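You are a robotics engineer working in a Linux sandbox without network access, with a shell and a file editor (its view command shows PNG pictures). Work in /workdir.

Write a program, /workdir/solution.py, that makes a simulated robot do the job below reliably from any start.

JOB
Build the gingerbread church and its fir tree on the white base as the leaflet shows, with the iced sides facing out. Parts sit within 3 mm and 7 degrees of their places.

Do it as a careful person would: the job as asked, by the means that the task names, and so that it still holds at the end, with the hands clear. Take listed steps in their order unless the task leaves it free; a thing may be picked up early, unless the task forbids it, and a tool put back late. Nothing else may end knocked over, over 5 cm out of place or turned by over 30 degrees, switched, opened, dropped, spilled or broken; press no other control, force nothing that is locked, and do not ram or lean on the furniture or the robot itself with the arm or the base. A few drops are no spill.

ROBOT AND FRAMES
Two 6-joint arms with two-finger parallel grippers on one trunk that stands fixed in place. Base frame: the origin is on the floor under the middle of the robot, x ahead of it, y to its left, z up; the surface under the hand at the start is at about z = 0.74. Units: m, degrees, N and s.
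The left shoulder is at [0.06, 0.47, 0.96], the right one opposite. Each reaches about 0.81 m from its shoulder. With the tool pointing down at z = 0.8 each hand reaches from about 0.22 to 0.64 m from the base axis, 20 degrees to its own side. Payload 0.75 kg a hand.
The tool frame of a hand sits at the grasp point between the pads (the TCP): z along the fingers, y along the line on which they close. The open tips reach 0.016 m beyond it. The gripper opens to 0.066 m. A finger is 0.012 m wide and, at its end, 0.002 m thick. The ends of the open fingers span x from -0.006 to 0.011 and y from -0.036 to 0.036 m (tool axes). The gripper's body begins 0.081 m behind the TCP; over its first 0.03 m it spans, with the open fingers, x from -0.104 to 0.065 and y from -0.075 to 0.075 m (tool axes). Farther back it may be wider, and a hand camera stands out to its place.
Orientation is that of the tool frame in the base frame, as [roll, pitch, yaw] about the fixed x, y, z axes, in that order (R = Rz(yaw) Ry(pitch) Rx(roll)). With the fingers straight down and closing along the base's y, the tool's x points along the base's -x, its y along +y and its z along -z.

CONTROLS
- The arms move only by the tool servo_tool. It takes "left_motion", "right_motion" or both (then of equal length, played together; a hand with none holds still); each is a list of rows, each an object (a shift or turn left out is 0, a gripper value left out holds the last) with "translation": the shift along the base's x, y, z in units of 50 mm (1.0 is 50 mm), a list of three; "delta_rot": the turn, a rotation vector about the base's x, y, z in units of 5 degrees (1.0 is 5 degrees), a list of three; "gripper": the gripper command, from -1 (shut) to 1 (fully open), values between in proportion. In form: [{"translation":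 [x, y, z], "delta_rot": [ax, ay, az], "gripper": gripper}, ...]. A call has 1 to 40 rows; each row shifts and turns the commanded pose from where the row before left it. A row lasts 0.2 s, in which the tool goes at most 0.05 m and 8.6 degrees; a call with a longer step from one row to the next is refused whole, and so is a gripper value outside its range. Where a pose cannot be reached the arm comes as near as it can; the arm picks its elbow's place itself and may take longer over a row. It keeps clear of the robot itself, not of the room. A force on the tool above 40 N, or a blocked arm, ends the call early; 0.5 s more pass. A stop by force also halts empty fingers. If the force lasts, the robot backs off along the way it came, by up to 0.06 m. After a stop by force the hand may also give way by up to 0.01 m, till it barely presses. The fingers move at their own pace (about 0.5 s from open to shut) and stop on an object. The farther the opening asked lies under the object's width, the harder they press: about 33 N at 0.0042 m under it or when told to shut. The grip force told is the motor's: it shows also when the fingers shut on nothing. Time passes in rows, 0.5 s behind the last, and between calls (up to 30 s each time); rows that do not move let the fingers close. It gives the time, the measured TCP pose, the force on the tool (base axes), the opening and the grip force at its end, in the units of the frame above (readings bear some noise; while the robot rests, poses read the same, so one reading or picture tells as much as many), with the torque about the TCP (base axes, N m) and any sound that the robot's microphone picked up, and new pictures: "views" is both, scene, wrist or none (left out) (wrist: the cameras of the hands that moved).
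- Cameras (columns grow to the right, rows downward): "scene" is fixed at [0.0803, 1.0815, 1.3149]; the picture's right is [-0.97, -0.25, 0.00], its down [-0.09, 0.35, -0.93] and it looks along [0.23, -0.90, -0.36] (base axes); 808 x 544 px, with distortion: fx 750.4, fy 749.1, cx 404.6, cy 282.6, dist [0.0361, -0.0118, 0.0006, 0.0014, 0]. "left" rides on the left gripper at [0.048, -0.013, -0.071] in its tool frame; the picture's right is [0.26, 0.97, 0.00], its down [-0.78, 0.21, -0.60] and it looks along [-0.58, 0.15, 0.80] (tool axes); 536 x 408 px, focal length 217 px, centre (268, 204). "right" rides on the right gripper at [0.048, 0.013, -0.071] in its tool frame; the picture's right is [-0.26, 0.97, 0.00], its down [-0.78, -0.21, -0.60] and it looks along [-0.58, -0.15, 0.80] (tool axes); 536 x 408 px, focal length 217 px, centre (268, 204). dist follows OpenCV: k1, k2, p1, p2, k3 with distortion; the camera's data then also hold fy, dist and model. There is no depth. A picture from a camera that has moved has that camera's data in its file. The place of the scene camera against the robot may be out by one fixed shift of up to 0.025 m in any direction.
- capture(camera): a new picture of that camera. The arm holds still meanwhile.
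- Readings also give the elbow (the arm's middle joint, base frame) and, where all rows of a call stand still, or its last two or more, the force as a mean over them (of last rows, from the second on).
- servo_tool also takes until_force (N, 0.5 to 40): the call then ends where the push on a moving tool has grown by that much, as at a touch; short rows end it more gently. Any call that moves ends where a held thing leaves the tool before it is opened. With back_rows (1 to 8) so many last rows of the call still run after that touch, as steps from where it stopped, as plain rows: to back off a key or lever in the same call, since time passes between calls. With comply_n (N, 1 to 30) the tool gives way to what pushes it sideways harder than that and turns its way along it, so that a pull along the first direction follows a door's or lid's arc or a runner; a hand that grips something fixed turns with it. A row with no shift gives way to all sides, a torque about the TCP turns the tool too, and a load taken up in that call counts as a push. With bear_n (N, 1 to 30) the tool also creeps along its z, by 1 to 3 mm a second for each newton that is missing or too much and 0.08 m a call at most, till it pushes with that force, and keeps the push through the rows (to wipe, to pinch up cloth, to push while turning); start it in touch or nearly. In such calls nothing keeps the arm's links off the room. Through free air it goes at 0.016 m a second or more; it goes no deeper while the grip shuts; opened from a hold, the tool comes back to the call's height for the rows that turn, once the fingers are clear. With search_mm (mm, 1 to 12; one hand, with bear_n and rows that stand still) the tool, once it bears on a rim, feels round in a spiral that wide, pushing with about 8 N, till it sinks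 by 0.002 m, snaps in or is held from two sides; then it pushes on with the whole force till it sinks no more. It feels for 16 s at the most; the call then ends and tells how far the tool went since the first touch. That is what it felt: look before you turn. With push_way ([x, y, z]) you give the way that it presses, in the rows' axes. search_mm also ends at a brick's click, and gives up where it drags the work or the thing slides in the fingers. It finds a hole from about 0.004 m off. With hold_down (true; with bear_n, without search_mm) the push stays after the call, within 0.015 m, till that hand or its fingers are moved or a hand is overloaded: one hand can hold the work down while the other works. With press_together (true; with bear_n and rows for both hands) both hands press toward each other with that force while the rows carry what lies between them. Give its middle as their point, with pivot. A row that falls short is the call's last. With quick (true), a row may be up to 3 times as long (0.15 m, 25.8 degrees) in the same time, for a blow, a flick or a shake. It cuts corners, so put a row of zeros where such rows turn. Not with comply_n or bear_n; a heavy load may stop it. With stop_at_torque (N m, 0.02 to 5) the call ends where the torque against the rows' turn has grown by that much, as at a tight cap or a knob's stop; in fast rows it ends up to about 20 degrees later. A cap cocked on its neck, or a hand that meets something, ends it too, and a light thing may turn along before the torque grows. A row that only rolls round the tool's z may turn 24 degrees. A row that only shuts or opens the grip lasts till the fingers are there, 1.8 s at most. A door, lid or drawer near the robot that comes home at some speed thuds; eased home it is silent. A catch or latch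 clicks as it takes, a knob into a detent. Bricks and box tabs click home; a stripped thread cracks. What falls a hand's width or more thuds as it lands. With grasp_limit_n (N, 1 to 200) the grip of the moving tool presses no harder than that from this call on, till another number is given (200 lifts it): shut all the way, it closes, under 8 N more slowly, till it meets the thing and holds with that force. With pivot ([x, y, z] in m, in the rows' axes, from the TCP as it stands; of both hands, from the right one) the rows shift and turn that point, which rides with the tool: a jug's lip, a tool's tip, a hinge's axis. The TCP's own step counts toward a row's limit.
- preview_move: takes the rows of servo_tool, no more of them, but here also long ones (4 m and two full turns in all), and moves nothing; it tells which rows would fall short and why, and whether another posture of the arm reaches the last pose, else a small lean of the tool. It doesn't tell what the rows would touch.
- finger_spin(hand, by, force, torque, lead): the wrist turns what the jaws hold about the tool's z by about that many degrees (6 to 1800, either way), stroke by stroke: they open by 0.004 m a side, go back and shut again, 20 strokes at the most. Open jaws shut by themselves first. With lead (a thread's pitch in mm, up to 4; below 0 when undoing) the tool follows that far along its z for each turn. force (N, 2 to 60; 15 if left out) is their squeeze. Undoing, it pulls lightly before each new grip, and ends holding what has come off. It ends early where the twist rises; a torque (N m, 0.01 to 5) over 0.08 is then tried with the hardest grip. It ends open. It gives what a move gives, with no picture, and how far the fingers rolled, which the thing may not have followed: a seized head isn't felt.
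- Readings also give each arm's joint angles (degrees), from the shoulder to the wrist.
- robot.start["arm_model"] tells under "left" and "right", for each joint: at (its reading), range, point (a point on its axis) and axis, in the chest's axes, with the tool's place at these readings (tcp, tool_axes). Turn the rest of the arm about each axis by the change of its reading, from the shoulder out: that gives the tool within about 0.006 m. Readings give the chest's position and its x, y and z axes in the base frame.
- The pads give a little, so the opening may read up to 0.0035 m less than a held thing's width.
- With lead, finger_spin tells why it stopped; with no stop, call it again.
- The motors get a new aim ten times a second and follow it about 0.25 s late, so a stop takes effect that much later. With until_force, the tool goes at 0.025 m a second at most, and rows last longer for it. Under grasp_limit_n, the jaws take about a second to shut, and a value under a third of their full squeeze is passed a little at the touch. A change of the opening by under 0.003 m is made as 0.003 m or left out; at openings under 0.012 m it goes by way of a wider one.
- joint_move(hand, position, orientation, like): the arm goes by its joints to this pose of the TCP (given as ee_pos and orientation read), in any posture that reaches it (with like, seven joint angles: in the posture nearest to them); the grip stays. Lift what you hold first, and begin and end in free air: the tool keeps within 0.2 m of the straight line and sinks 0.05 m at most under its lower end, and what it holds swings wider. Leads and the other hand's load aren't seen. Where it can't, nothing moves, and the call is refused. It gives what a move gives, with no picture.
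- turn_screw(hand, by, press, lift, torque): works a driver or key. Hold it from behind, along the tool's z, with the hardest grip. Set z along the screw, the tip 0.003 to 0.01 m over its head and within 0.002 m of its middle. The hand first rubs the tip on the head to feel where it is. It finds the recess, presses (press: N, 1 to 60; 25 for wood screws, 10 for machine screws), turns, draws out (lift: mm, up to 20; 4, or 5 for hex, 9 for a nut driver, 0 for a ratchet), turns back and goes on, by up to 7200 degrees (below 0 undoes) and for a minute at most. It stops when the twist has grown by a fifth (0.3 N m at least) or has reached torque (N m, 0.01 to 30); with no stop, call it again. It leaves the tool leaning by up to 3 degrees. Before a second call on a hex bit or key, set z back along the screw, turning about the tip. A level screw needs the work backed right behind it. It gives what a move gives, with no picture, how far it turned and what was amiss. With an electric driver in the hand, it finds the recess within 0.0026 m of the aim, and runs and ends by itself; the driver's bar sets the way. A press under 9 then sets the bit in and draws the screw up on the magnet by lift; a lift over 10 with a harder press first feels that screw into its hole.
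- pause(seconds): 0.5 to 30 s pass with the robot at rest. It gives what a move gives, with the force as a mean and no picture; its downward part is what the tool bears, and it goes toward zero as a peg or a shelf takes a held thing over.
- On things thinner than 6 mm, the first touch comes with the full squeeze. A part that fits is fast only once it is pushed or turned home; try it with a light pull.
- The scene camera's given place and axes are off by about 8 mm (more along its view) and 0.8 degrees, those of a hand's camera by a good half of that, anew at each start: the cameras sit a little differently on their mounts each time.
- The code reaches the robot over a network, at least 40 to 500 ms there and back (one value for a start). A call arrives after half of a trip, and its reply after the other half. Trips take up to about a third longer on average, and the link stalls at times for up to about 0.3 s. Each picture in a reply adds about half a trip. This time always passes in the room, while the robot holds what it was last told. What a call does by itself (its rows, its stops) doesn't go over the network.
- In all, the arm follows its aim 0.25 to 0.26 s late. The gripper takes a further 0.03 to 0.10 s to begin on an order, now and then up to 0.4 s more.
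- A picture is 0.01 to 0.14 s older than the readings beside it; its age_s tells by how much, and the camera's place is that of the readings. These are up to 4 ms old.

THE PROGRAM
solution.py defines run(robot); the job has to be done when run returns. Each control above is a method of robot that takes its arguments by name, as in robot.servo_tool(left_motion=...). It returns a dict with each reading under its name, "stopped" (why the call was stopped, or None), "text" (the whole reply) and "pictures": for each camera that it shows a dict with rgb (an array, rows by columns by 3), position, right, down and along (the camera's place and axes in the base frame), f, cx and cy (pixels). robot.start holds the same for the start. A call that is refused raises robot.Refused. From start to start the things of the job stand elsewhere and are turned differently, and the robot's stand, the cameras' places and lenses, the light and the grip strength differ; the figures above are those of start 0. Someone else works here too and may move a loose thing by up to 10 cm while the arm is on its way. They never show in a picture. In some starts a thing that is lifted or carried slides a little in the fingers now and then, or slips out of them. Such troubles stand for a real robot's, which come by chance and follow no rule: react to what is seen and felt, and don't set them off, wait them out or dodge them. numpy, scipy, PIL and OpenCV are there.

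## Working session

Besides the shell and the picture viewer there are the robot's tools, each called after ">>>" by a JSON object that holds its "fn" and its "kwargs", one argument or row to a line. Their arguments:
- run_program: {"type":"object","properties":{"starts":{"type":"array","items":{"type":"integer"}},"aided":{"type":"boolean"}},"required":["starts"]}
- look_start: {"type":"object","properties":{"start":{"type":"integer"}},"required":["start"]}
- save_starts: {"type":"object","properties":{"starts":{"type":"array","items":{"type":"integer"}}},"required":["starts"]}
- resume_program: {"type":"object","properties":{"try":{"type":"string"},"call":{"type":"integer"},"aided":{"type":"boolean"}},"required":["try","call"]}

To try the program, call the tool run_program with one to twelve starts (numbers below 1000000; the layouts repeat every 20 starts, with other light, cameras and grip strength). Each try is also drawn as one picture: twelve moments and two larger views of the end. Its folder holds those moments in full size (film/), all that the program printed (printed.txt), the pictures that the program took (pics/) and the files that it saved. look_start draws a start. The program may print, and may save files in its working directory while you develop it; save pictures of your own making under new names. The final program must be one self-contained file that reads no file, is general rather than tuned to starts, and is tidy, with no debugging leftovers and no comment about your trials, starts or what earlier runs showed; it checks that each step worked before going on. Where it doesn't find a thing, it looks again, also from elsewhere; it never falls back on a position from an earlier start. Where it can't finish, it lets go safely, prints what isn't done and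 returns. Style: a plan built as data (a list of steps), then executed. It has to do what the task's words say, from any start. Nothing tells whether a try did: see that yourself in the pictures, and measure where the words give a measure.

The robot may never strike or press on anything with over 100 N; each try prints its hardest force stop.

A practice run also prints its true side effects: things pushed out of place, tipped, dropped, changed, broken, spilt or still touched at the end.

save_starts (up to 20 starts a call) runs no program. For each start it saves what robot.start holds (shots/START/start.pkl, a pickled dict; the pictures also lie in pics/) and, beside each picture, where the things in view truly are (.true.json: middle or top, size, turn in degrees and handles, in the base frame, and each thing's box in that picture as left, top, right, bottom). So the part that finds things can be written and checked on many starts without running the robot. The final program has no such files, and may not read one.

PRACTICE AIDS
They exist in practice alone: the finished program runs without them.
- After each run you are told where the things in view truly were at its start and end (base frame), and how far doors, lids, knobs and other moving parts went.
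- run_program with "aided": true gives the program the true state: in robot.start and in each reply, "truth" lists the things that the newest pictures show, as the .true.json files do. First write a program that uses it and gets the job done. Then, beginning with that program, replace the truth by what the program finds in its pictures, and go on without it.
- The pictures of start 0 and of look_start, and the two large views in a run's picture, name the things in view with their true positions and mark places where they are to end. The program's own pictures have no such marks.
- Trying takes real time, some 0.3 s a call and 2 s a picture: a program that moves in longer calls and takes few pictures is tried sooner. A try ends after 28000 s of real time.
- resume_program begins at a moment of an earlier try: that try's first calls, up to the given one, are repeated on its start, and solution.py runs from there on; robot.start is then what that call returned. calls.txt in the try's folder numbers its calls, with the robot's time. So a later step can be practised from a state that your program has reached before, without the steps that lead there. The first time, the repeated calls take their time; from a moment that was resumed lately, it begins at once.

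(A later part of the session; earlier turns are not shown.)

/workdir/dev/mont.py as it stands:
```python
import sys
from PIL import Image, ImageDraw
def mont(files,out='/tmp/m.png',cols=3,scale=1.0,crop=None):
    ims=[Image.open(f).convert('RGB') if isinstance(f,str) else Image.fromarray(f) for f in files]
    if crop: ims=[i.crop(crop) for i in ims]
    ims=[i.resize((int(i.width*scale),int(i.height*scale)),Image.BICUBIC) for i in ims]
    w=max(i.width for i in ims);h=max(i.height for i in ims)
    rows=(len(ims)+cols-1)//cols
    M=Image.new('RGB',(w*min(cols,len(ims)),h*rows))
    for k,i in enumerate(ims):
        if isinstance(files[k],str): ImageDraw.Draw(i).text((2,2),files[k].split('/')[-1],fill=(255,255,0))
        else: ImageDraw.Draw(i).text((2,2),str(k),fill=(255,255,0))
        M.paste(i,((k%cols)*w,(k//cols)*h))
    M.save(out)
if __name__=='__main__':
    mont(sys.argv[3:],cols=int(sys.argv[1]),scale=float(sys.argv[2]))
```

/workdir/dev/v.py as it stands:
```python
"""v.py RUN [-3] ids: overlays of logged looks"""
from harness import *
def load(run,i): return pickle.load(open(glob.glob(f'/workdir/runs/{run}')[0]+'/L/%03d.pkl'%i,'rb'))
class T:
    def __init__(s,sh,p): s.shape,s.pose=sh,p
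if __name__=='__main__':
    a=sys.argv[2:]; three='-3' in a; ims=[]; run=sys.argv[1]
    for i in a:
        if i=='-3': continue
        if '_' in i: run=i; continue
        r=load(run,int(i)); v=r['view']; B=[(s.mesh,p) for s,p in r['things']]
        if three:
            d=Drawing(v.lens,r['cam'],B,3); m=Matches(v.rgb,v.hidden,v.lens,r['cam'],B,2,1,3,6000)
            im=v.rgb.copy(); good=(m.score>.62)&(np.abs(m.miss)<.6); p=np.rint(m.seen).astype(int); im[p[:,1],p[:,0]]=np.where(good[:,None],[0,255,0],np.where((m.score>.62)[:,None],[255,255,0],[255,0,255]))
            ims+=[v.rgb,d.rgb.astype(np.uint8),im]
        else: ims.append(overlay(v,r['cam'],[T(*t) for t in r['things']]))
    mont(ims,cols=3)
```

```bash
cd /workdir; awk '$1>=40 && $1<=165' runs/013_start20/out.txt | cut -c1-160
```

```text
40 #19 r t104/183 gable wall 554 0.80 4859 1.00 | 0.84 0.80 0.79 [0.33 0.08 0.72 | -0.02 -0.51 0.08]
40 PLACED gable wall [0.50 0.42 -0.28 | 0.28 -0.50 -0.39] 0.34 0.69
40 STEP 2 long wall
40 transfer 0.5 long wall right [ 0.  0. 52.] t10
41 #20 r t110/191 long wall 718 0.72 5571 1.00 | 0.73 0.72 0.76 [0.62 0.20 -0.50 | 0.24 -0.31 -0.04]
42 #21 r t112/195 long wall 841 0.66 10960 1.00 | 0.70 0.46 0.66 [-0.85 0.58 0.16 | 0.41 -0.21 -0.12]
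42 grasp [-1.35 -0.60 2.31 | -0.14 0.67 -0.50]
45 shut 3.00 6.70 25.40
46 #22 r t119/207 long wall 611 0.76 9735 0.99 | 0.76 0.65 0.76 [-0.11 0.07 0.43 | -0.02 0.01 -0.10]
47 #23 r t126/221 long wall 564 0.60 9433 1.00 | 0.82 0.60 0.62 [-0.12 0.04 -0.30 | -0.03 0.30 0.12]
48 #24 r t130/228 long wall 523 0.62 9609 1.00 | 0.76 0.62 0.63 [-1.11 -0.00 0.26 | -0.05 0.48 0.11]
49 #25 r t134/236 long wall 541 0.45 10226 0.99 | 0.84 0.27 0.45 [-0.98 0.34 0.59 | -1.44 0.07 0.25]
49 above [1.20 0.40 19.89 | 2.18 -0.36 -0.12]
50 hover 15.00 [ 0.4  1.  -0.8] [14.7 12.1 -3.6]
51 peck 0 [0. 0.] [1.41 0.81 10.65 | -0.09 -0.01 0.35] [2.2 1.6 3.9] 25.20
52 hover 13.65 [1.7 0.4 0.5] [-0.7 -0.5 -5.4]
53 hover 13.65 [-0.7 -0.4 -0.8] [15.  11.2 -3.5]
54 peck 1 [0.1 0. ] [0.09 -1.44 11.33 | -0.40 -0.20 0.10] [2.1 1.6 3.2] 25.30
55 #26 r t142/253 long wall 542 0.54 9766 1.00 | 0.86 0.30 0.54 [0.03 -0.28 -0.62 | 1.46 0.60 -0.10]
55 seen [-0.40 -3.44 11.89 | -1.86 0.24 -0.26]
56 hover 14.89 [-0.5 -0.5  0.4] [-12.   -9.3  -0.2]
57 peck 2 [-0.1  0.1] [-0.39 -0.94 11.51 | -0.21 0.06 -0.30] [-3.6 -2.4  2. ] 24.80
58 hover 14.51 [-1.1  0.5 -2.2] [ 1.1  0.5 -6. ]
59 hover 14.51 [ 0.4 -0.5  0.3] [-0.9 -0.6 -6.1]
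60 peck 3 [0.4 0.3] [0.08 1.26 10.76 | 0.17 0.03 0.16] [-0.1 -0.7  2.3] 25.10
61 hover 13.76 [-0.8 -0.  -2.1] [ 1.2  0.9 -6. ]
62 hover 13.76 [ 0.1  0.2 -1. ] [ 5.   2.9 -5.3]
63 peck 4 [-0.3 -0.5] [0.05 0.29 9.14 | -0.13 -0.25 -0.12] [-6.8 -5.5  2.1] 25.00
64 peck 4 [-0.3 -0.5] [-0.04 0.60 8.54 | -0.04 -0.16 0.10] [-3.5 -1.5  1.8] 25.10
65 #27 r t154/276 long wall 542 0.56 9846 1.00 | 0.84 0.56 0.57 [0.03 -0.01 0.25 | -0.15 -0.19 -0.05]
65 seen [0.31 0.51 7.96 | 0.31 -0.57 0.12]
66 hover 10.96 [0.1 1.3 0.4] [ 5.1  3.3 -4.8]
67 peck 5 [-0.3  0. ] [0.66 -0.21 8.06 | -0.08 0.13 0.28] [ 0.1 -0.3  3.1] 24.70
68 hover 11.06 [ 1.6 -2.3  2.4] [ 8.4  6.8 -5.3]
69 hover 11.06 [-0.3  0.9  0.1] [13.6 11.2 -3.9]
70 peck 6 [-1.4 -0.1] [0.06 0.52 7.85 | -0.29 -0.15 0.21] [1.2 1.  3.4] 25.10
71 #28 r t162/295 long wall 543 0.56 9802 1.00 | 0.85 0.56 0.57 [0.03 -0.03 0.18 | -0.03 -0.13 -0.05]
71 seen [0.36 0.46 7.20 | -0.14 -0.30 0.15]
72 hover 10.20 [1.4 1.4 0.1] [-0.3 -0.7 -5.3]
73 hover 10.20 [-0.4  0.   0.7] [-2.  -1.4  0.7]
74 peck 7 [-0.9 -0.5] [0.25 0.57 5.52 | -0.01 0.09 0.21] [-9.7 -6.5  2.3] 24.60
75 peck 7 [-0.9 -0.5] [0.35 0.45 1.63 | 0.09 0.09 0.22] [-0.6 -0.8  2.3] 25.00
76 #29 r t168/312 long wall 534 0.45 9790 1.00 | 0.86 0.45 0.46 [-0.02 -0.03 0.29 | -0.09 -0.26 -0.09]
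76 seen [0.41 0.55 1.70 | 0.17 0.05 0.11]
79 #30 r t173/323 long wall 601 0.57 5295 0.99 | 0.87 0.57 0.56 [0.25 0.05 -0.29 | 0.08 -0.21 0.03]
79 PLACED long wall [0.16 0.67 -0.52 | 0.47 -0.06 0.02] 0.66 0.48
79 STEP 3 long wall
79 transfer 0.2 long wall right [ 0.  0. 52.] t0
80 #31 r t181/333 long wall 776 0.64 4756 1.00 | 0.57 0.53 0.50 0.64 0.56 [-3.08 4.61 0.67 | 3.84 1.29 -0.21]
81 #32 r t184/338 long wall 1009 0.62 10760 1.00 | 0.53 0.50 0.46 0.62 0.62 [1.11 0.25 0.50 | 0.17 -0.58 -0.05]
81 grasp [0.74 -0.65 2.98 | -0.42 -0.07 -0.45]
83 shut 3.00 6.70 25.00
84 #33 r t190/350 long wall 705 0.64 8898 1.00 | 0.53 0.49 0.45 0.55 0.64 [0.49 0.08 0.30 | -0.05 -0.69 -0.14]
85 #34 r t195/359 long wall 588 0.91 8979 1.00 | 0.84
86 #35 r t198/366 long wall 570 0.81 9024 1.00 | 0.76
87 #36 r t202/374 long wall 517 0.77 9291 1.00 | 0.64 0.69 0.77 [-1.27 0.19 0.24 | -0.76 0.73 0.11]
87 above [-0.13 1.20 20.79 | 0.68 1.05 0.22]
88 hover 15.00 [ 0.4 -0.1 -2.6] [-8.4 -9.3  0.4]
89 hover 15.00 [ 0.7 -0.  -1.8] [ 7.1  8.4 -3.6]
90 peck 0 [0. 0.] [0.17 -0.18 10.18 | -0.22 -0.16 -0.19] [3.7 3.5 8.2] 25.30
91 peck 0 [0. 0.] [0.68 0.86 8.78 | -0.11 -0.06 -0.21] [2.1 0.7 5.8] 25.40
92 peck 0 [0. 0.] [1.18 1.08 6.67 | -0.11 -0.06 -0.12] [2.2 1.8 4.2] 24.90
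93 peck 0 [0. 0.] [1.70 0.80 1.06 | -0.20 -0.17 -0.14] [1.9 0.9 3.2] 24.70
94 peck 0 [0. 0.] [1.51 0.92 -1.34 | -0.20 -0.17 -0.16] [1.3 2.1 3.8] 25.40
95 #37 r t210/397 long wall 508 0.73 9192 1.00 | 0.62 0.73 0.75 [-0.33 -0.04 0.13 | -0.05 -0.04 0.03]
95 seen [1.95 0.74 -1.40 | -0.16 -0.48 -0.28]
98 #38 r t216/407 long wall 580 0.68 6168 1.00 | 0.76 0.68 0.67 [-0.23 -0.40 0.11 | -0.35 0.21 -0.02]
98 PLACED long wall [-0.68 0.94 0.19 | 0.83 0.97 -0.66] 0.39 1.44
98 STEP 4 narrow tower wall
98 transfer 1.6 narrow tower wall left [-10.   0. 116.] t30
100 #39 l t224/420 narrow tower wall 297 0.87 2328 1.00 | 0.75 0.72 0.87 [0.20 -0.09 -0.44 | 0.13 -0.02 -0.26]
101 #40 l t227/424 narrow tower wall 374 0.83 3937 1.00 | 0.70
101 grasp [-2.16 0.75 -2.18 | 0.73 0.51 0.37]
105 shut 3.00 6.50 25.20
106 #41 l t234/436 narrow tower wall 240 0.95 2681 1.00 | 0.74 0.73 0.95 [-0.33 0.60 3.41 | 0.35 -0.08 -0.02]
107 #42 l t245/457 narrow tower wall 244 0.94 2709 1.00 | 0.80
108 #43 l t247/462 narrow tower wall 283 0.87 2702 1.00 | 0.86
108 above [-0.58 1.09 19.73 | 0.30 0.64 -0.57]
109 hover 15.00 [-1.7  0.6 -1.3] [ 2.8 -4.8  3.3]
110 hover 15.00 [-1.1  0.2  1.7] [-1.7  6.4 -5. ]
111 peck 0 [0. 0.] [1.40 -0.16 9.86 | 0.12 -0.27 0.18] [ 1.1 -2.7  2.7] 24.80
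112 peck 0 [0. 0.] [1.12 0.24 7.38 | 0.12 -0.28 0.18] [ 0.8 -3.7  3.2] 25.00
113 peck 0 [0. 0.] [1.12 -0.27 5.67 | 0.04 -0.28 0.13] [ 1.1 -2.6  3.2] 25.20
114 peck 0 [0. 0.] [0.95 -0.34 1.29 | -0.05 -0.28 0.18] [ 1.4 -3.4  3.3] 25.30
115 peck 0 [0. 0.] [1.16 -0.04 -0.50 | -0.05 -0.28 0.18] [ 1.3 -2.4  3.6] 25.00
116 #44 l t256/479 narrow tower wall 297 0.88 2670 1.00 | 0.88
116 seen [0.63 0.36 -1.12 | -0.03 -0.21 0.22]
119 #45 l t261/488 narrow tower wall 313 0.87 2002 1.00 | 0.86
119 PLACED narrow tower wall [0.44 0.59 -1.46 | 0.12 -0.08 0.22] 1.57 0.27
119 STEP 5 narrow tower wall
119 transfer 0.8 narrow tower wall left [  0.   0. 108.] t20
120 #46 l t266/494 narrow tower wall 362 0.75 2050 1.00 | 0.74 0.75 0.76 [-0.69 -0.35 -0.14 | -0.16 0.10 0.09]
121 #47 l t269/498 narrow tower wall 662 0.57 4662 0.98 | 0.71 0.57 0.63 [-0.28 -0.30 -0.57 | -0.16 -0.01 -0.33]
121 grasp [-0.81 3.25 -2.55 | 0.12 0.08 0.55]
125 shut 3.00 6.50 24.70
126 #48 l t276/510 narrow tower wall 256 0.74 2468 1.00 | 0.76 0.74 0.80 [-0.24 0.23 0.55 | 0.09 0.07 0.14]
127 #49 l t281/520 narrow tower wall 244 0.68 2527 0.99 | 0.83 0.68 0.71 [-0.49 0.11 1.70 | 0.01 -0.20 0.61]
128 #50 l t284/526 narrow tower wall 231 0.58 2445 1.00 | 0.83 0.58 0.59 [0.71 -0.24 -2.47 | -0.13 0.18 0.02]
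128 above [1.37 -1.62 20.47 | -0.54 -0.06 -0.23]
129 hover 15.00 [ 0.2 -0.7  3. ] [ 0.8 -2.8  3.6]
130 hover 15.00 [ 1.5  0.9 -0. ] [ 1.6 -3.7  3.4]
131 hover 15.00 [ 0.8 -0.5 -0.4] [-9.2 13.2 -2.1]
132 peck 0 [0. 0.] [0.21 0.47 8.69 | 0.20 0.10 -0.18] [ 2.5 -3.5  3.2] 25.30
133 peck 0 [0. 0.] [-0.10 -0.02 5.99 | 0.20 0.10 -0.18] [ 1.3 -3.   3.6] 24.70
134 peck 0 [0. 0.] [0.56 -1.53 -0.89 | 0.01 0.01 -0.00] [-5.1  7.5  1.1] 24.30
135 peck 0 [0. 0.] [0.36 -1.53 -1.89 | 0.01 0.01 -0.00] [-1.2 -0.4  3.6] 24.50
136 #51 l t294/543 narrow tower wall 227 0.52 2474 0.99 | 0.82 0.52 0.54 [-0.07 0.03 -0.11 | -0.31 0.18 -0.08]
136 seen [0.52 -1.03 -3.34 | 0.23 0.07 -0.14]
139 #52 l t299/553 narrow tower wall 410 0.60 2357 0.99 | 0.81 0.60 0.60 [0.19 0.02 0.15 | 0.02 -0.09 0.00]
139 PLACED narrow tower wall [0.87 -0.63 -1.06 | -0.06 -0.37 -0.14] 1.27 0.40
139 STEP 6 wide tower wall
139 transfer 2.6 wide tower wall left [ -7.   0. 118.] t40
140 #53 l t309/563 wide tower wall 395 0.92 3526 1.00 | 0.63 0.43 0.92 [-8.98 -0.14 -2.16 | -0.24 1.95 -0.86]
141 #54 l t312/566 wide tower wall 492 0.89 8926 1.00 | 0.73 0.37 0.89 [4.46 0.18 2.25 | 0.07 -1.08 0.12]
141 grasp [-0.14 1.32 0.38 | 0.97 -0.56 -0.07]
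142 shut 3.00 6.70 22.10
143 #55 l t316/574 wide tower wall 352 0.96 8256 1.00 | 0.79
144 #56 l t326/591 wide tower wall 311 0.71 8364 1.00 | 0.77 0.71 0.72 [0.40 -0.13 -0.70 | -0.10 -0.54 0.10]
145 #57 l t328/597 wide tower wall 187 0.91 8409 1.00 | 0.60 0.55 0.52
145 above [3.73 -2.45 17.32 | 0.66 -0.14 -0.35]
146 hover 15.00 [ 0.9 -0.   1.1] [ 14.6 -11.2  -3.3]
147 peck 0 [0. 0.] [0.48 -0.67 11.98 | -0.19 0.04 0.01] [ 1.8 -0.1  4.1] 21.60
148 hover 14.98 [ 1.8 -0.3 -2.1] [ 0.5 -1.5 -6.2]
149 hover 14.98 [-0.3 -0.5  1.3] [-5.3  4.6 -3.2]
150 peck 1 [0.1 0. ] [-0.95 -1.23 11.57 | -0.40 0.36 0.11] [ 6.5 -4.4  4.9] 21.60
151 #58 l t337/614 wide tower wall 176 0.96 6523 1.00 | 0.59 0.56 0.52
151 seen [-0.70 -1.06 10.68 | -0.34 0.39 -0.22]
152 hover 13.68 [-0.5 -1.1  0.8] [-0.9  0.6 -6.3]
153 peck 2 [-0.1  0.1] [-0.86 -0.13 11.09 | -0.24 0.25 0.08] [ 3.8 -1.   5.2] 21.90
154 hover 14.09 [ 0.2 -0.4  1. ] [-0.4  0.1 -5.5]
155 peck 3 [0.4 0.3] [0.21 -0.13 11.10 | -0.02 0.14 0.18] [ 2.4 -1.4  4. ] 22.40
156 hover 14.10 [-0.5 -2.2  3.6] [-2.4  1.3 -5.2]
157 hover 14.10 [-1.2 -1.   0.5] [-3.   2.2  2.5]
158 peck 4 [-0.3 -0.5] [-3.76 -0.76 10.55 | 0.01 0.75 0.28] [ 5.2 -4.4  6.4] 21.80
159 #59 l t348/641 wide tower wall 179 0.92 6143 1.00 | 0.54 0.52 0.49
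159 seen [-3.00 -0.77 9.78 | -0.12 0.52 -0.02]
160 hover 12.78 [-0.7 -0.1 -2. ] [ 13.5 -11.6  -3.9]
161 peck 5 [-0.3  0. ] [-0.69 -0.63 10.62 | -0.18 0.37 0.10] [ 1.4 -0.8  6.7] 21.40
162 hover 13.62 [ 1.6 -0.3 -0.1] [-1.6  1.7 -6.1]
163 peck 6 [-1.4 -0.1] [-3.14 -1.02 10.98 | -0.18 0.36 0.20] [-1.3  2.1  2.5] 22.30
164 hover 13.98 [ 0.8  0.1 -0.9] [-0.6  0.  -5.5]
165 peck 7 [-0.9 -0.5] [-0.90 -1.32 10.20 | 0.04 0.25 0.30] [ 4.9 -3.3  6.3] 22.20
```

View /workdir/runs/013_start20/film.png

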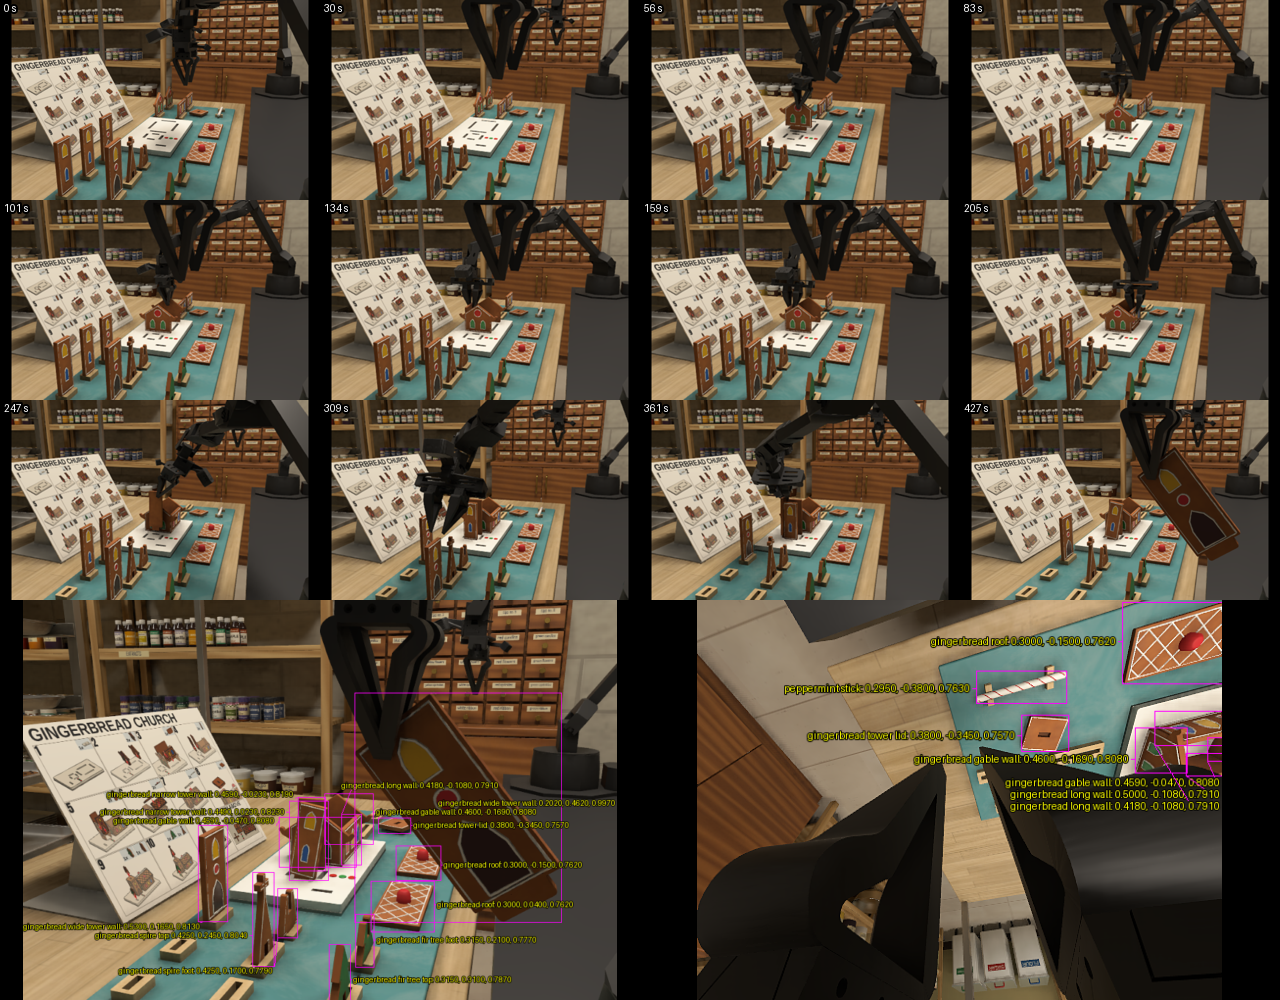

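```bash
cd /workdir/dev; python3 v.py 013_start20 -3 53 56 57; cp /tmp/m.png /tmp/m1.png; python3 v.py 013_start20 -3 24 25 26
```

```text
(no output)
```

View /tmp/m1.png

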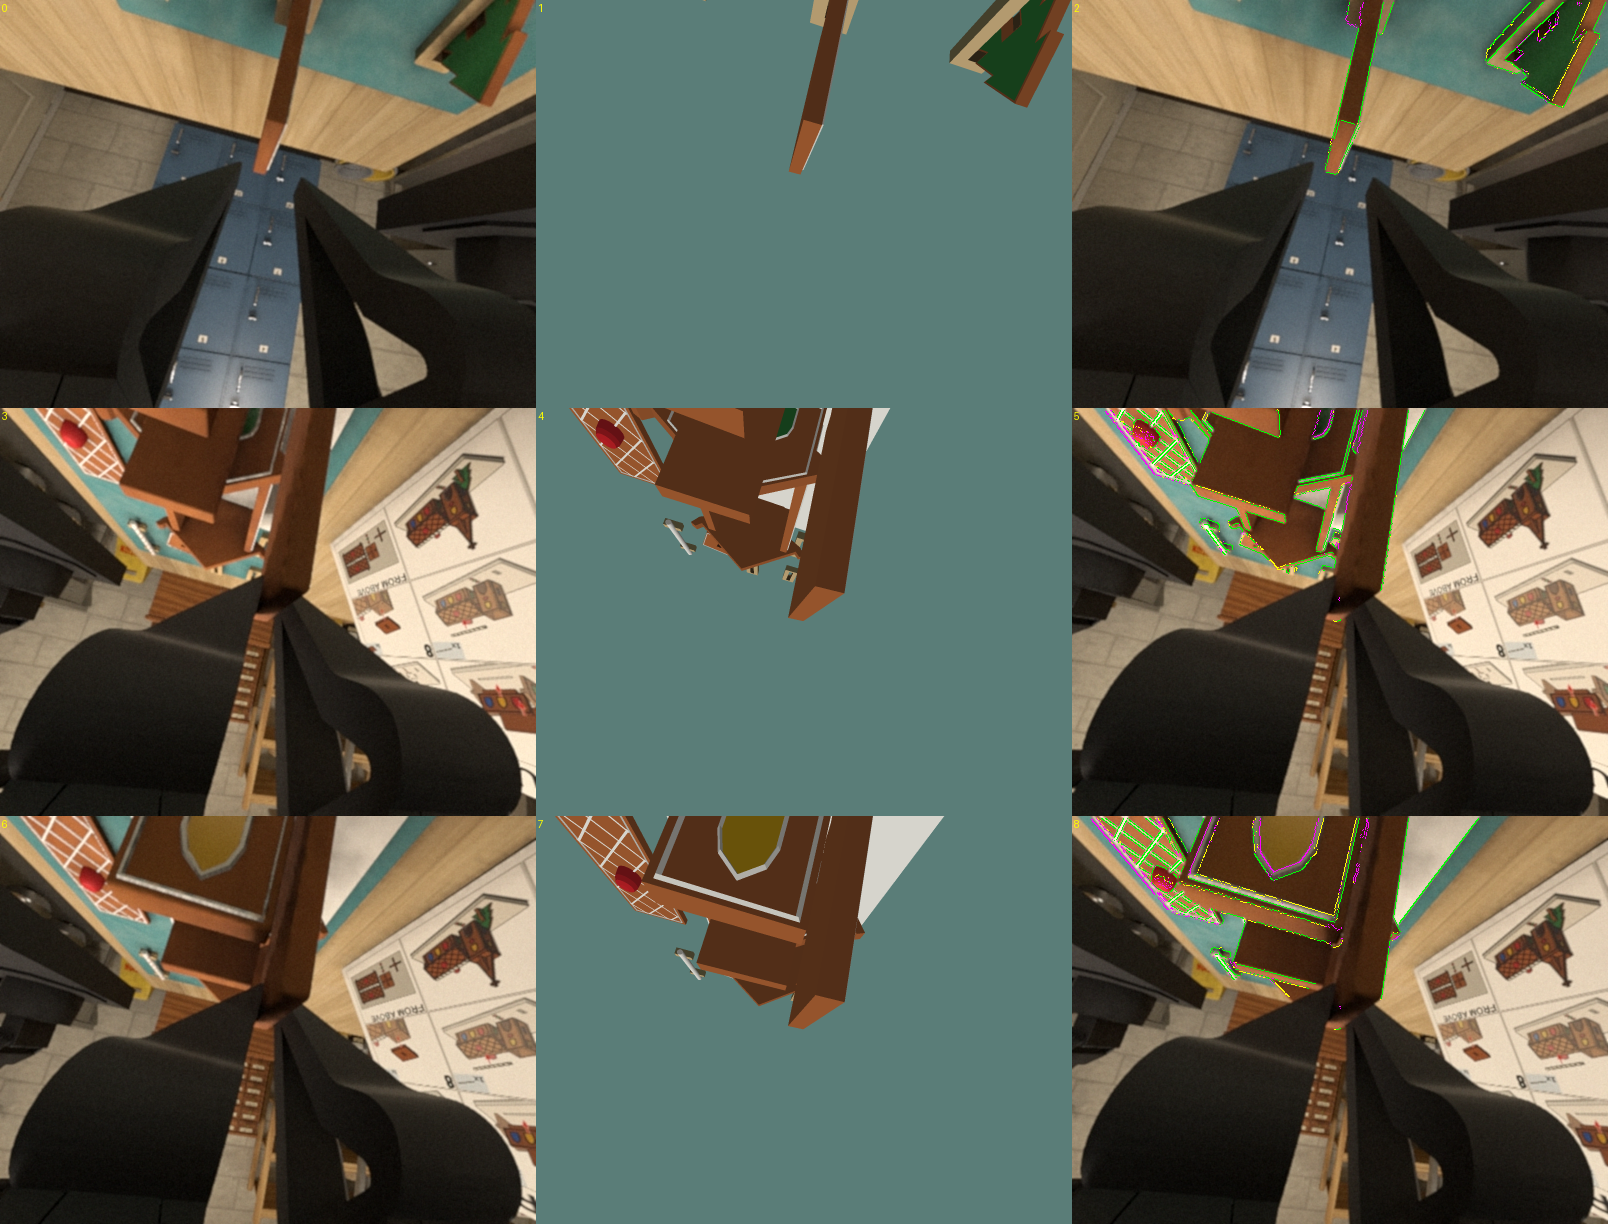

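View /tmp/m.png

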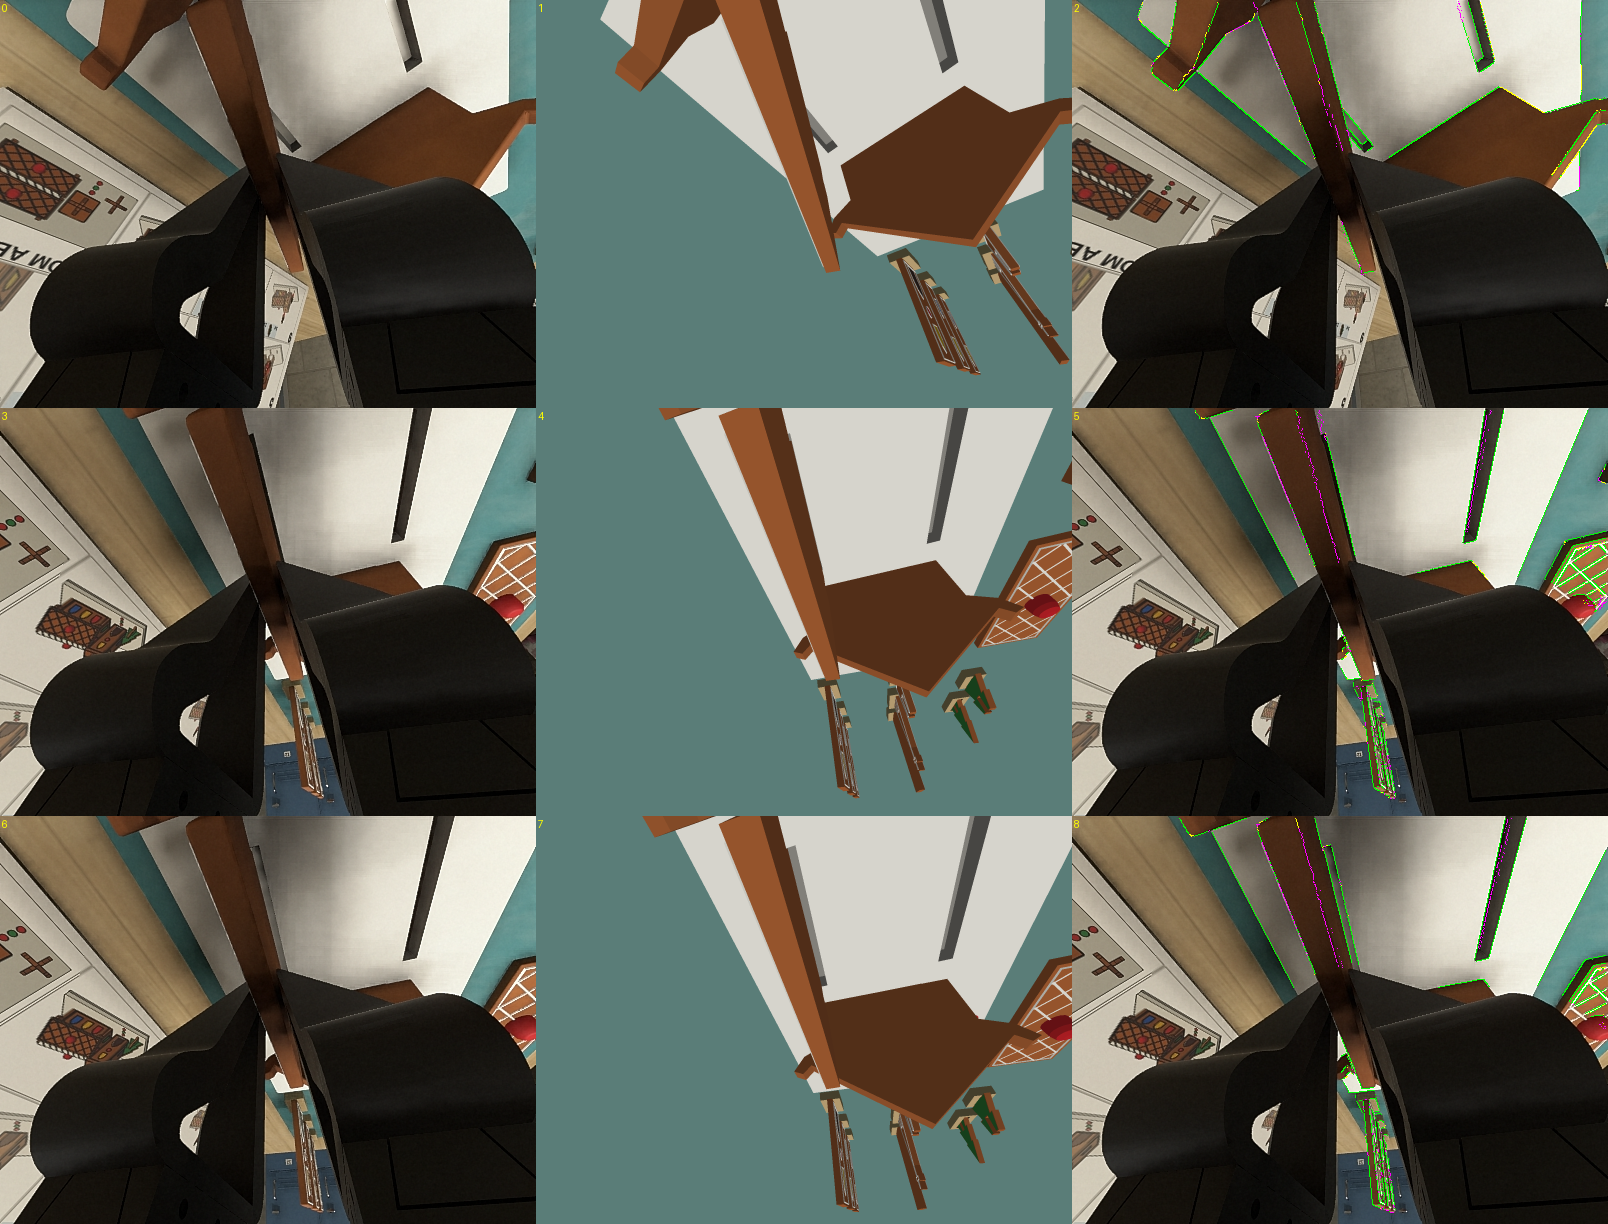

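```bash
cd /workdir/dev; cat > t28.py <<'EOF'
from common import *
import glob
def moves(run):
    f=open(f'/workdir/runs/{run}/moves.pkl','rb'); o=[]
    while True:
        try: o.append(pickle.load(f))
        except EOFError: return o
if __name__=='__main__':
  M=moves(sys.argv[1]); a,b=map(int,sys.argv[2:4]); last=None
  for n,h,k,pace,t,w,q,aim,lead,slack,F,tm in M:
    if a<=n<=b and last is not None: print(n,h[0],'%.2f'%pace,int(t),'daim',(aim-last[1])[:5]/DEG,'dq',(q-last[0])[:5]/DEG,'aim-q',(aim-q)/DEG,F[2])
    last=q,aim
EOF
python3 t28.py 013_start20 47 75; python3 t28.py 013_start20 144 165;  awk '$1>=41 && $1<=90' ../runs/013_start13/out.txt | cut -c1-160
```

```text
47 r 1.00 0 daim [  7.38  18.57 -43.08  14.97  13.83] dq [  6.79  16.7  -41.9   16.23  11.79] aim-q [ 0.16 -0.12 -0.55 -0.47  0.17  0.11] -0.8
48 r 0.40 0 daim [ 0.87  2.87  5.63 -0.77 -7.4 ] dq [ 0.87  2.55  5.32 -0.67 -7.15] aim-q [ 0.16  0.2  -0.24 -0.57 -0.07  0.19] 2.1
49 r 0.30 0 daim [-1.2   2.49 -4.07  2.9   3.68] dq [-1.38  3.08 -4.52  3.4   4.26] aim-q [ 0.35 -0.39  0.21 -1.08 -0.65  0.44] -1.1
50 r 0.08 0 daim [ 0.8  -2.97  4.08 -1.46 -3.81] dq [ 0.56 -1.33  3.64 -1.21 -3.7 ] aim-q [ 0.59 -2.03  0.65 -1.33 -0.75  0.94] -3.6
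51 r 0.06 1 daim [ 0.04  2.07  0.45 -0.19 -1.01] dq [ 0.24  0.18  0.36 -0.37 -0.81] aim-q [ 0.39 -0.15  0.75 -1.15 -0.96  0.86] 3.9
52 r 0.08 0 daim [ 0.01 -2.05 -0.93 -0.04  0.83] dq [ 0.03 -0.07 -0.57 -0.1   0.71] aim-q [ 0.36 -2.12  0.39 -1.09 -0.83  0.95] -5.4
53 r 0.08 0 daim [-0.38 -0.07  0.78  0.11 -0.22] dq [-0.27 -0.19  0.63  0.1  -0.5 ] aim-q [ 0.26 -2.    0.54 -1.08 -0.55  1.1 ] -3.5
54 r 0.06 1 daim [ 0.31  2.18  0.29  0.05 -0.8 ] dq [ 0.02  0.05  0.24 -0.02 -0.65] aim-q [ 0.54  0.13  0.59 -1.01 -0.7   1.07] 3.2
55 r 1.00 1 daim [0. 0. 0. 0. 0.] dq [-0.07  0.01  0.01  0.16 -0.01] aim-q [ 0.61  0.11  0.58 -1.17 -0.69  0.97] 5.7
56 r 0.08 0 daim [-0.79  0.12 -2.28  1.44  2.7 ] dq [-0.37  0.29 -1.24  1.18  2.08] aim-q [ 0.2  -0.06 -0.46 -0.91 -0.07  0.63] -0.2
57 r 0.06 1 daim [-0.01  0.68  0.12  0.14 -0.73] dq [-0.01  0.56 -0.32 -0.01 -0.09] aim-q [ 0.2   0.06 -0.02 -0.77 -0.7   0.37] 2.0
58 r 0.08 0 daim [ 0.34 -2.09 -0.43 -0.12  0.97] dq [ 0.02  0.04 -0.27  0.11  0.69] aim-q [ 0.52 -2.08 -0.18 -1.   -0.42  0.87] -6.0
59 r 0.08 0 daim [ 0.01 -0.09 -0.01  0.09 -0.13] dq [ 0.04 -0.06 -0.37  0.03  0.15] aim-q [ 0.49 -2.11  0.18 -0.94 -0.71  0.93] -6.1
60 r 0.06 1 daim [-0.23  2.1   1.11  0.07 -0.97] dq [-0.02  0.08  0.66  0.17 -0.58] aim-q [ 0.28 -0.09  0.63 -1.04 -1.11  0.98] 2.3
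61 r 0.08 0 daim [-0.16 -2.04 -1.05 -0.1   0.96] dq [-0.16  0.01 -0.19 -0.09  0.09] aim-q [ 0.29 -2.14 -0.23 -1.05 -0.23  0.82] -6.0
62 r 0.08 0 daim [ 0.31 -0.05 -0.07 -0.01  0.09] dq [ 0.08 -0.14  0.05  0.01 -0.07] aim-q [ 0.51 -2.05 -0.36 -1.07 -0.07  0.72] -5.3
63 r 0.06 1 daim [-0.23  2.16  0.91  0.1  -0.89] dq [ 0.01 -0.03  0.81  0.15 -0.96] aim-q [ 0.27  0.14 -0.26 -1.12 -0.01  0.75] 2.1
64 r 0.06 1 daim [-0.    0.12  0.08  0.01 -0.21] dq [ 0.01  0.14 -0.16 -0.    0.18] aim-q [ 0.26  0.13 -0.02 -1.11 -0.39  0.91] 1.8
65 r 1.00 1 daim [0. 0. 0. 0. 0.] dq [-0.04  0.06 -0.06  0.09 -0.02] aim-q [ 0.3   0.07  0.04 -1.2  -0.37  0.89] 2.9
66 r 0.08 0 daim [ 0.45 -2.28 -0.44 -0.62  0.64] dq [ 0.19 -0.04 -0.66 -0.52  1.08] aim-q [ 0.55 -2.17  0.26 -1.3  -0.81  1.01] -4.8
67 r 0.06 1 daim [ 0.01  2.12  0.92 -0.06 -1.22] dq [ 0.16  0.34 -0.01 -0.4  -0.66] aim-q [ 0.41 -0.39  1.19 -0.96 -1.37  0.88] 3.1
68 r 0.08 0 daim [-0.38 -2.3  -0.73 -0.04  0.9 ] dq [-0.15 -0.59  0.1  -0.04 -0.02] aim-q [ 0.18 -2.1   0.36 -0.95 -0.45  0.68] -5.3
69 r 0.08 0 daim [-0.03  0.18  0.8   0.15  0.02] dq [-0.11  0.    0.42  0.33  0.27] aim-q [ 0.25 -1.93  0.73 -1.13 -0.71  0.97] -3.9
70 r 0.06 1 daim [ 0.29  1.99  0.38 -0.05 -1.07] dq [ 0.21  0.01  0.67 -0.13 -1.2 ] aim-q [ 0.33  0.06  0.44 -1.06 -0.58  0.89] 3.4
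71 r 1.00 1 daim [0. 0. 0. 0. 0.] dq [-0.01  0.11 -0.15  0.04  0.1 ] aim-q [ 0.34 -0.05  0.59 -1.1  -0.68  0.78] 4.1
72 r 0.08 0 daim [ 0.08 -1.98 -1.24 -0.24  1.09] dq [ 0.06 -0.05 -0.54 -0.1   0.81] aim-q [ 0.37 -1.98 -0.11 -1.24 -0.4   1.2 ] -5.3
73 r 0.08 0 daim [-0.34  1.69 -0.1  -0.06  0.07] dq [-0.17 -0.02 -0.1  -0.15  0.14] aim-q [ 0.19 -0.26 -0.11 -1.14 -0.46  0.76] 0.7
74 r 0.06 1 daim [ 0.29  0.58  0.92  0.12 -0.98] dq [ 0.21  0.53  0.06 -0.03 -0.5 ] aim-q [ 0.26 -0.21  0.75 -0.99 -0.95  0.87] 2.3
75 r 0.06 1 daim [-0.01  0.35  0.21  0.03 -0.56] dq [-0.03  0.42 -0.04  0.09 -0.3 ] aim-q [ 0.28 -0.29  0.99 -1.05 -1.2   0.88] 2.3
144 l 1.00 0 daim [ -0.83  23.74 -45.03 -70.17 -27.05] dq [  0.18  24.26 -47.86 -70.97 -25.16] aim-q [-0.3  -1.27  2.59 -0.11 -2.93  1.36] -1.0
145 l 0.40 0 daim [-1.77 -6.27 13.42 -1.84 -8.11] dq [-1.51 -4.99 13.82 -2.32 -7.93] aim-q [-0.56 -2.55  2.19  0.37 -3.11  0.37] -3.4
146 l 0.08 0 daim [-0.56 -0.6   1.81 -0.34 -1.84] dq [-0.58 -0.62  1.44 -0.   -1.61] aim-q [-0.53 -2.53  2.57  0.03 -3.34  0.9 ] -3.3
147 l 0.06 1 daim [-0.06  2.12  0.63 -0.58 -0.95] dq [-0.05  0.08  0.72 -0.44 -0.9 ] aim-q [-0.54 -0.49  2.47 -0.11 -3.39  0.97] 4.1
148 l 0.08 0 daim [ 0.08 -2.12 -1.06  0.53  0.82] dq [ 0.04 -0.11 -0.07  0.33  0.26] aim-q [-0.5  -2.5   1.48  0.09 -2.84  0.75] -6.2
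149 l 0.08 0 daim [-0.11  0.87 -0.21 -0.09  0.15] dq [-0.02  0.   -0.53 -0.14  0.4 ] aim-q [-0.6  -1.63  1.81  0.14 -3.09  0.72] -3.2
150 l 0.06 1 daim [-0.02  1.28  1.13 -0.45 -0.86] dq [-0.06  0.05  0.94 -0.61 -1.2 ] aim-q [-0.56 -0.4   2.    0.3  -2.75  0.51] 4.9
151 l 1.00 1 daim [0. 0. 0. 0. 0.] dq [ 0.01  0.05  0.06 -0.11 -0.03] aim-q [-0.57 -0.45  1.94  0.41 -2.71  0.38] 5.1
152 l 0.08 0 daim [-0.1  -2.12 -0.84  0.56  0.39] dq [-0.08 -0.12 -0.64  0.75  0.51] aim-q [-0.59 -2.45  1.73  0.22 -2.84  0.69] -6.3
153 l 0.06 1 daim [-0.01  2.14  1.08 -0.51 -0.74] dq [-0.06 -0.01  0.75 -0.48 -0.66] aim-q [-0.54 -0.3   2.07  0.18 -2.92  0.75] 5.2
154 l 0.08 0 daim [ 0.31 -2.26 -0.89  0.51  0.8 ] dq [-0.03 -0.03 -0.97  1.05  1.08] aim-q [-0.2  -2.53  2.14 -0.36 -3.2   1.19] -5.5
155 l 0.06 1 daim [ 0.04  2.09  1.25 -0.77 -0.93] dq [ 0.13  0.09  0.81 -0.93 -0.82] aim-q [-0.29 -0.52  2.59 -0.2  -3.32  1.28] 4.0
156 l 0.08 0 daim [-0.08 -1.87 -1.55  0.65  0.99] dq [ 0.01 -0.01 -1.31  0.75  0.82] aim-q [-0.38 -2.38  2.36 -0.3  -3.15  1.45] -5.2
157 l 0.08 0 daim [-0.23  1.69  0.8  -0.17 -0.14] dq [-0.14  0.2   0.22 -0.16 -0.19] aim-q [-0.47 -0.89  2.94 -0.32 -3.11  1.02] 2.5
158 l 0.06 1 daim [ 0.31  0.44  0.57 -0.51 -0.69] dq [ 0.07  0.19  0.75 -1.31 -0.94] aim-q [-0.23 -0.64  2.75  0.48 -2.86  0.96] 6.4
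159 l 1.00 1 daim [0. 0. 0. 0. 0.] dq [-0.02 -0.01  0.17 -0.07 -0.04] aim-q [-0.21 -0.63  2.58  0.55 -2.82  0.72] 5.9
160 l 0.08 0 daim [-0.32 -2.21  0.06  0.12  0.38] dq [-0.11 -0.37  0.29  0.65  0.08] aim-q [-0.42 -2.47  2.35  0.02 -2.52  0.48] -3.9
161 l 0.06 1 daim [ 0.32  2.12  0.29 -0.46 -0.59] dq [ 0.19 -0.07  0.31 -0.51 -0.21] aim-q [-0.28 -0.28  2.34  0.07 -2.9   0.74] 6.7
162 l 0.08 0 daim [-0.36 -1.99 -1.49  0.71  0.98] dq [-0.02 -0.04 -0.66  0.71  0.7 ] aim-q [-0.63 -2.23  1.5   0.07 -2.62  0.66] -6.1
163 l 0.06 1 daim [-0.06  2.22  0.26 -0.47 -0.72] dq [-0.18  0.41 -0.12 -0.4  -0.58] aim-q [-0.51 -0.42  1.89  0.   -2.76  0.97] 2.5
164 l 0.08 0 daim [ 0.35 -2.15 -0.49  0.55  0.89] dq [ 0.23  0.04 -0.69  0.57  1.24] aim-q [-0.39 -2.6   2.1  -0.02 -3.11  0.93] -5.5
165 l 0.06 1 daim [-0.33  2.02  1.21 -0.54 -0.97] dq [-0.01 -0.05  0.82 -0.6  -1.06] aim-q [-0.71 -0.53  2.48  0.04 -3.02  1.05] 6.3
41 #19 r t103/177 gable wall 528 0.83 4800 1.00 | 0.87
41 PLACED gable wall [-1.96 0.61 -0.43 | 0.25 1.38 -0.18] 0.86 1.41
41 STEP 2 long wall
41 transfer 0.6 long wall right [ 0.  0. 52.] t10
42 #20 r t108/184 long wall 815 0.66 4927 1.00 | 0.73 0.66 0.59 [2.48 0.26 1.68 | 0.35 -3.31 -0.28]
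43 #21 r t111/188 long wall 1554 0.52 11205 0.96 | 0.67 0.52 0.54 [0.41 -0.18 0.44 | -0.11 -0.62 -0.07]
43 grasp [0.13 1.16 2.06 | 0.23 0.27 0.29]
45 shut 3.00 6.70 22.40
46 #22 r t116/199 long wall 971 0.53 8737 0.96 | 0.67 0.47 0.53 [0.20 -0.06 1.16 | -0.15 1.14 0.13]
47 #23 r t127/219 long wall 874 0.49 8640 0.97 | 0.84 0.49 0.51 [-0.54 0.02 -0.33 | -0.12 0.06 0.04]
48 #24 r t130/225 long wall 878 0.48 8775 0.98 | 0.76 0.48 0.50 [-0.39 -0.00 -0.22 | -0.36 -0.39 -0.01]
49 #25 r t134/233 long wall 949 0.45 9047 0.98 | 0.68 0.45 0.47 [0.31 0.15 -0.47 | -0.14 -0.61 -0.14]
49 above [-0.54 -0.11 18.65 | -0.63 0.19 -0.58]
50 hover 15.00 [-1.   0.2 -0.7] [-12.   -7.8   0.5]
51 peck 0 [0. 0.] [0.20 -0.96 9.32 | -0.16 0.02 -0.08] [1.1 0.7 2.7] 23.50
52 peck 0 [0. 0.] [0.67 -0.85 9.09 | 0.03 -0.29 -0.16] [-3.1 -0.9  6.2] 22.80
53 hover 12.09 [ 0.3 -2.5  0.9] [ 9.4  4.9 -4.6]
54 hover 12.09 [-0.4  0.2  1. ] [-0.3  0.3  0.6]
55 peck 1 [0.1 0. ] [-0.28 0.54 4.54 | 0.31 0.00 0.04] [0.7 0.9 3. ] 23.50
56 peck 1 [0.1 0. ] [-0.04 -0.43 -1.15 | 0.20 -0.08 -0.05] [1.  0.5 4.8] 23.50
57 #26 r t144/253 long wall 853 0.49 8968 0.98 | 0.74 0.49 0.48 [0.34 0.02 -0.54 | 0.41 -0.30 0.03]
57 seen [0.56 0.18 -1.04 | 0.42 -0.14 0.06]
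60 #27 r t149/261 long wall 922 0.62 5742 0.98 | 0.71 0.62 0.63 [2.15 2.61 1.59 | 2.25 -2.52 -0.22]
60 PLACED long wall [2.32 3.32 0.73 | 3.02 -2.53 -0.21] 1.47 3.94
60 STEP 3 long wall
60 transfer 0.2 long wall right [ 0.  0. 52.] t0
61 #28 r t153/266 long wall 794 0.74 5613 1.00 | 0.77 0.74 0.74 [0.93 0.17 0.44 | 0.26 -0.75 0.02]
62 #29 r t155/270 long wall 840 0.65 11764 1.00 | 0.72 0.65 0.69 [0.52 0.16 0.18 | 0.17 0.26 -0.12]
62 grasp [-0.79 -0.59 2.62 | 0.04 0.03 -0.15]
64 shut 3.00 6.70 22.50
65 #30 r t160/279 long wall 573 0.79 9815 1.00 | 0.78 0.79 0.83 [-0.08 -0.07 0.60 | -0.03 0.37 0.03]
66 #31 r t164/286 long wall 559 0.93 7734 1.00 | 0.80 0.03 0.93 [-0.08 -0.13 11.62 | -0.29 0.09 -0.22]
67 #32 r t168/294 long wall 592 0.84 7729 1.00 | 0.75
68 #33 r t172/302 long wall 486 0.87 8104 0.98 | 0.71 0.74 0.87 [-0.92 0.20 -0.26 | -1.80 0.49 0.12]
68 above [-0.96 1.04 18.08 | 1.37 0.65 0.44]
69 hover 15.00 [-0.   1.2  0.1] [-9.1 -7.1 -0.7]
70 peck 0 [0. 0.] [0.75 -0.08 10.13 | 0.09 0.00 -0.36] [ 1.4 -0.3  5.2] 22.30
71 peck 0 [0. 0.] [0.22 0.51 9.96 | 0.20 0.20 -0.38] [1.2 1.7 8.8] 22.00
72 hover 12.96 [-0.2  0.9  1.4] [ 0.4  0.6 -5.2]
73 peck 1 [0.1 0. ] [0.22 0.67 9.57 | 0.10 0.11 -0.36] [ 0.7 -0.3  9.3] 22.40
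74 #34 r t179/322 long wall 509 0.81 8252 0.98 | 0.75
74 seen [-0.21 0.48 10.07 | 0.11 -0.21 -0.36]
75 hover 13.07 [ 0.1 -1.  -1.7] [ 1.9  2.  -6.1]
76 peck 2 [-0.1  0.1] [0.38 -0.57 10.03 | -0.14 0.09 -0.28] [-1.3 -1.   7.3] 22.50
77 hover 13.03 [-0.2  0.1 -0.4] [ 2.3  0.5 -4.8]
78 peck 3 [0.4 0.3] [0.44 0.80 9.68 | 0.07 0.09 -0.18] [ 2.6  2.2 10.9] 22.70
79 hover 12.68 [0.7 1.2 0.3] [ 5.4  4.5 -4.7]
80 peck 4 [-0.3 -0.5] [0.27 0.23 9.84 | 0.18 0.09 0.01] [ 4.3  2.2 11. ] 22.70
81 #35 r t187/341 long wall 520 0.80 8329 0.96 | 0.75
81 seen [0.01 0.58 9.98 | 0.35 0.09 -0.06]
82 hover 12.98 [0.5 0.7 1.1] [ 0.6 -0.2 -5. ]
83 peck 5 [-0.3  0. ] [-0.06 0.64 10.11 | 0.16 0.12 -0.04] [-6.6 -7.2  5.5] 22.00
84 hover 13.11 [-0.8  1.8  2.2] [-1.2 -2.6 -3.9]
85 hover 13.11 [-0.  -0.5 -1. ] [ 4.8  3.7 -4. ]
86 peck 6 [-1.4 -0.1] [-1.52 -0.62 9.87 | -0.03 0.13 0.17] [ 1.4  0.2 10.5] 22.70
87 hover 12.87 [-0.7 -0.7 -0.5] [ 3.2  2.1 -5.8]
88 peck 7 [-0.9 -0.5] [-1.80 0.66 9.84 | -0.02 0.34 0.17] [ 4.   4.  11.7] 22.60
89 #36 r t196/365 long wall 489 0.79 8202 0.95 | 0.70 0.79 0.82 [0.06 -0.01 0.32 | 0.05 0.30 0.06]
89 seen [-2.31 0.85 9.92 | -0.16 0.42 0.14]
90 hover 12.92 [-1.4  1.7 -0.5] [ 4.6  4.  -5.6]
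```

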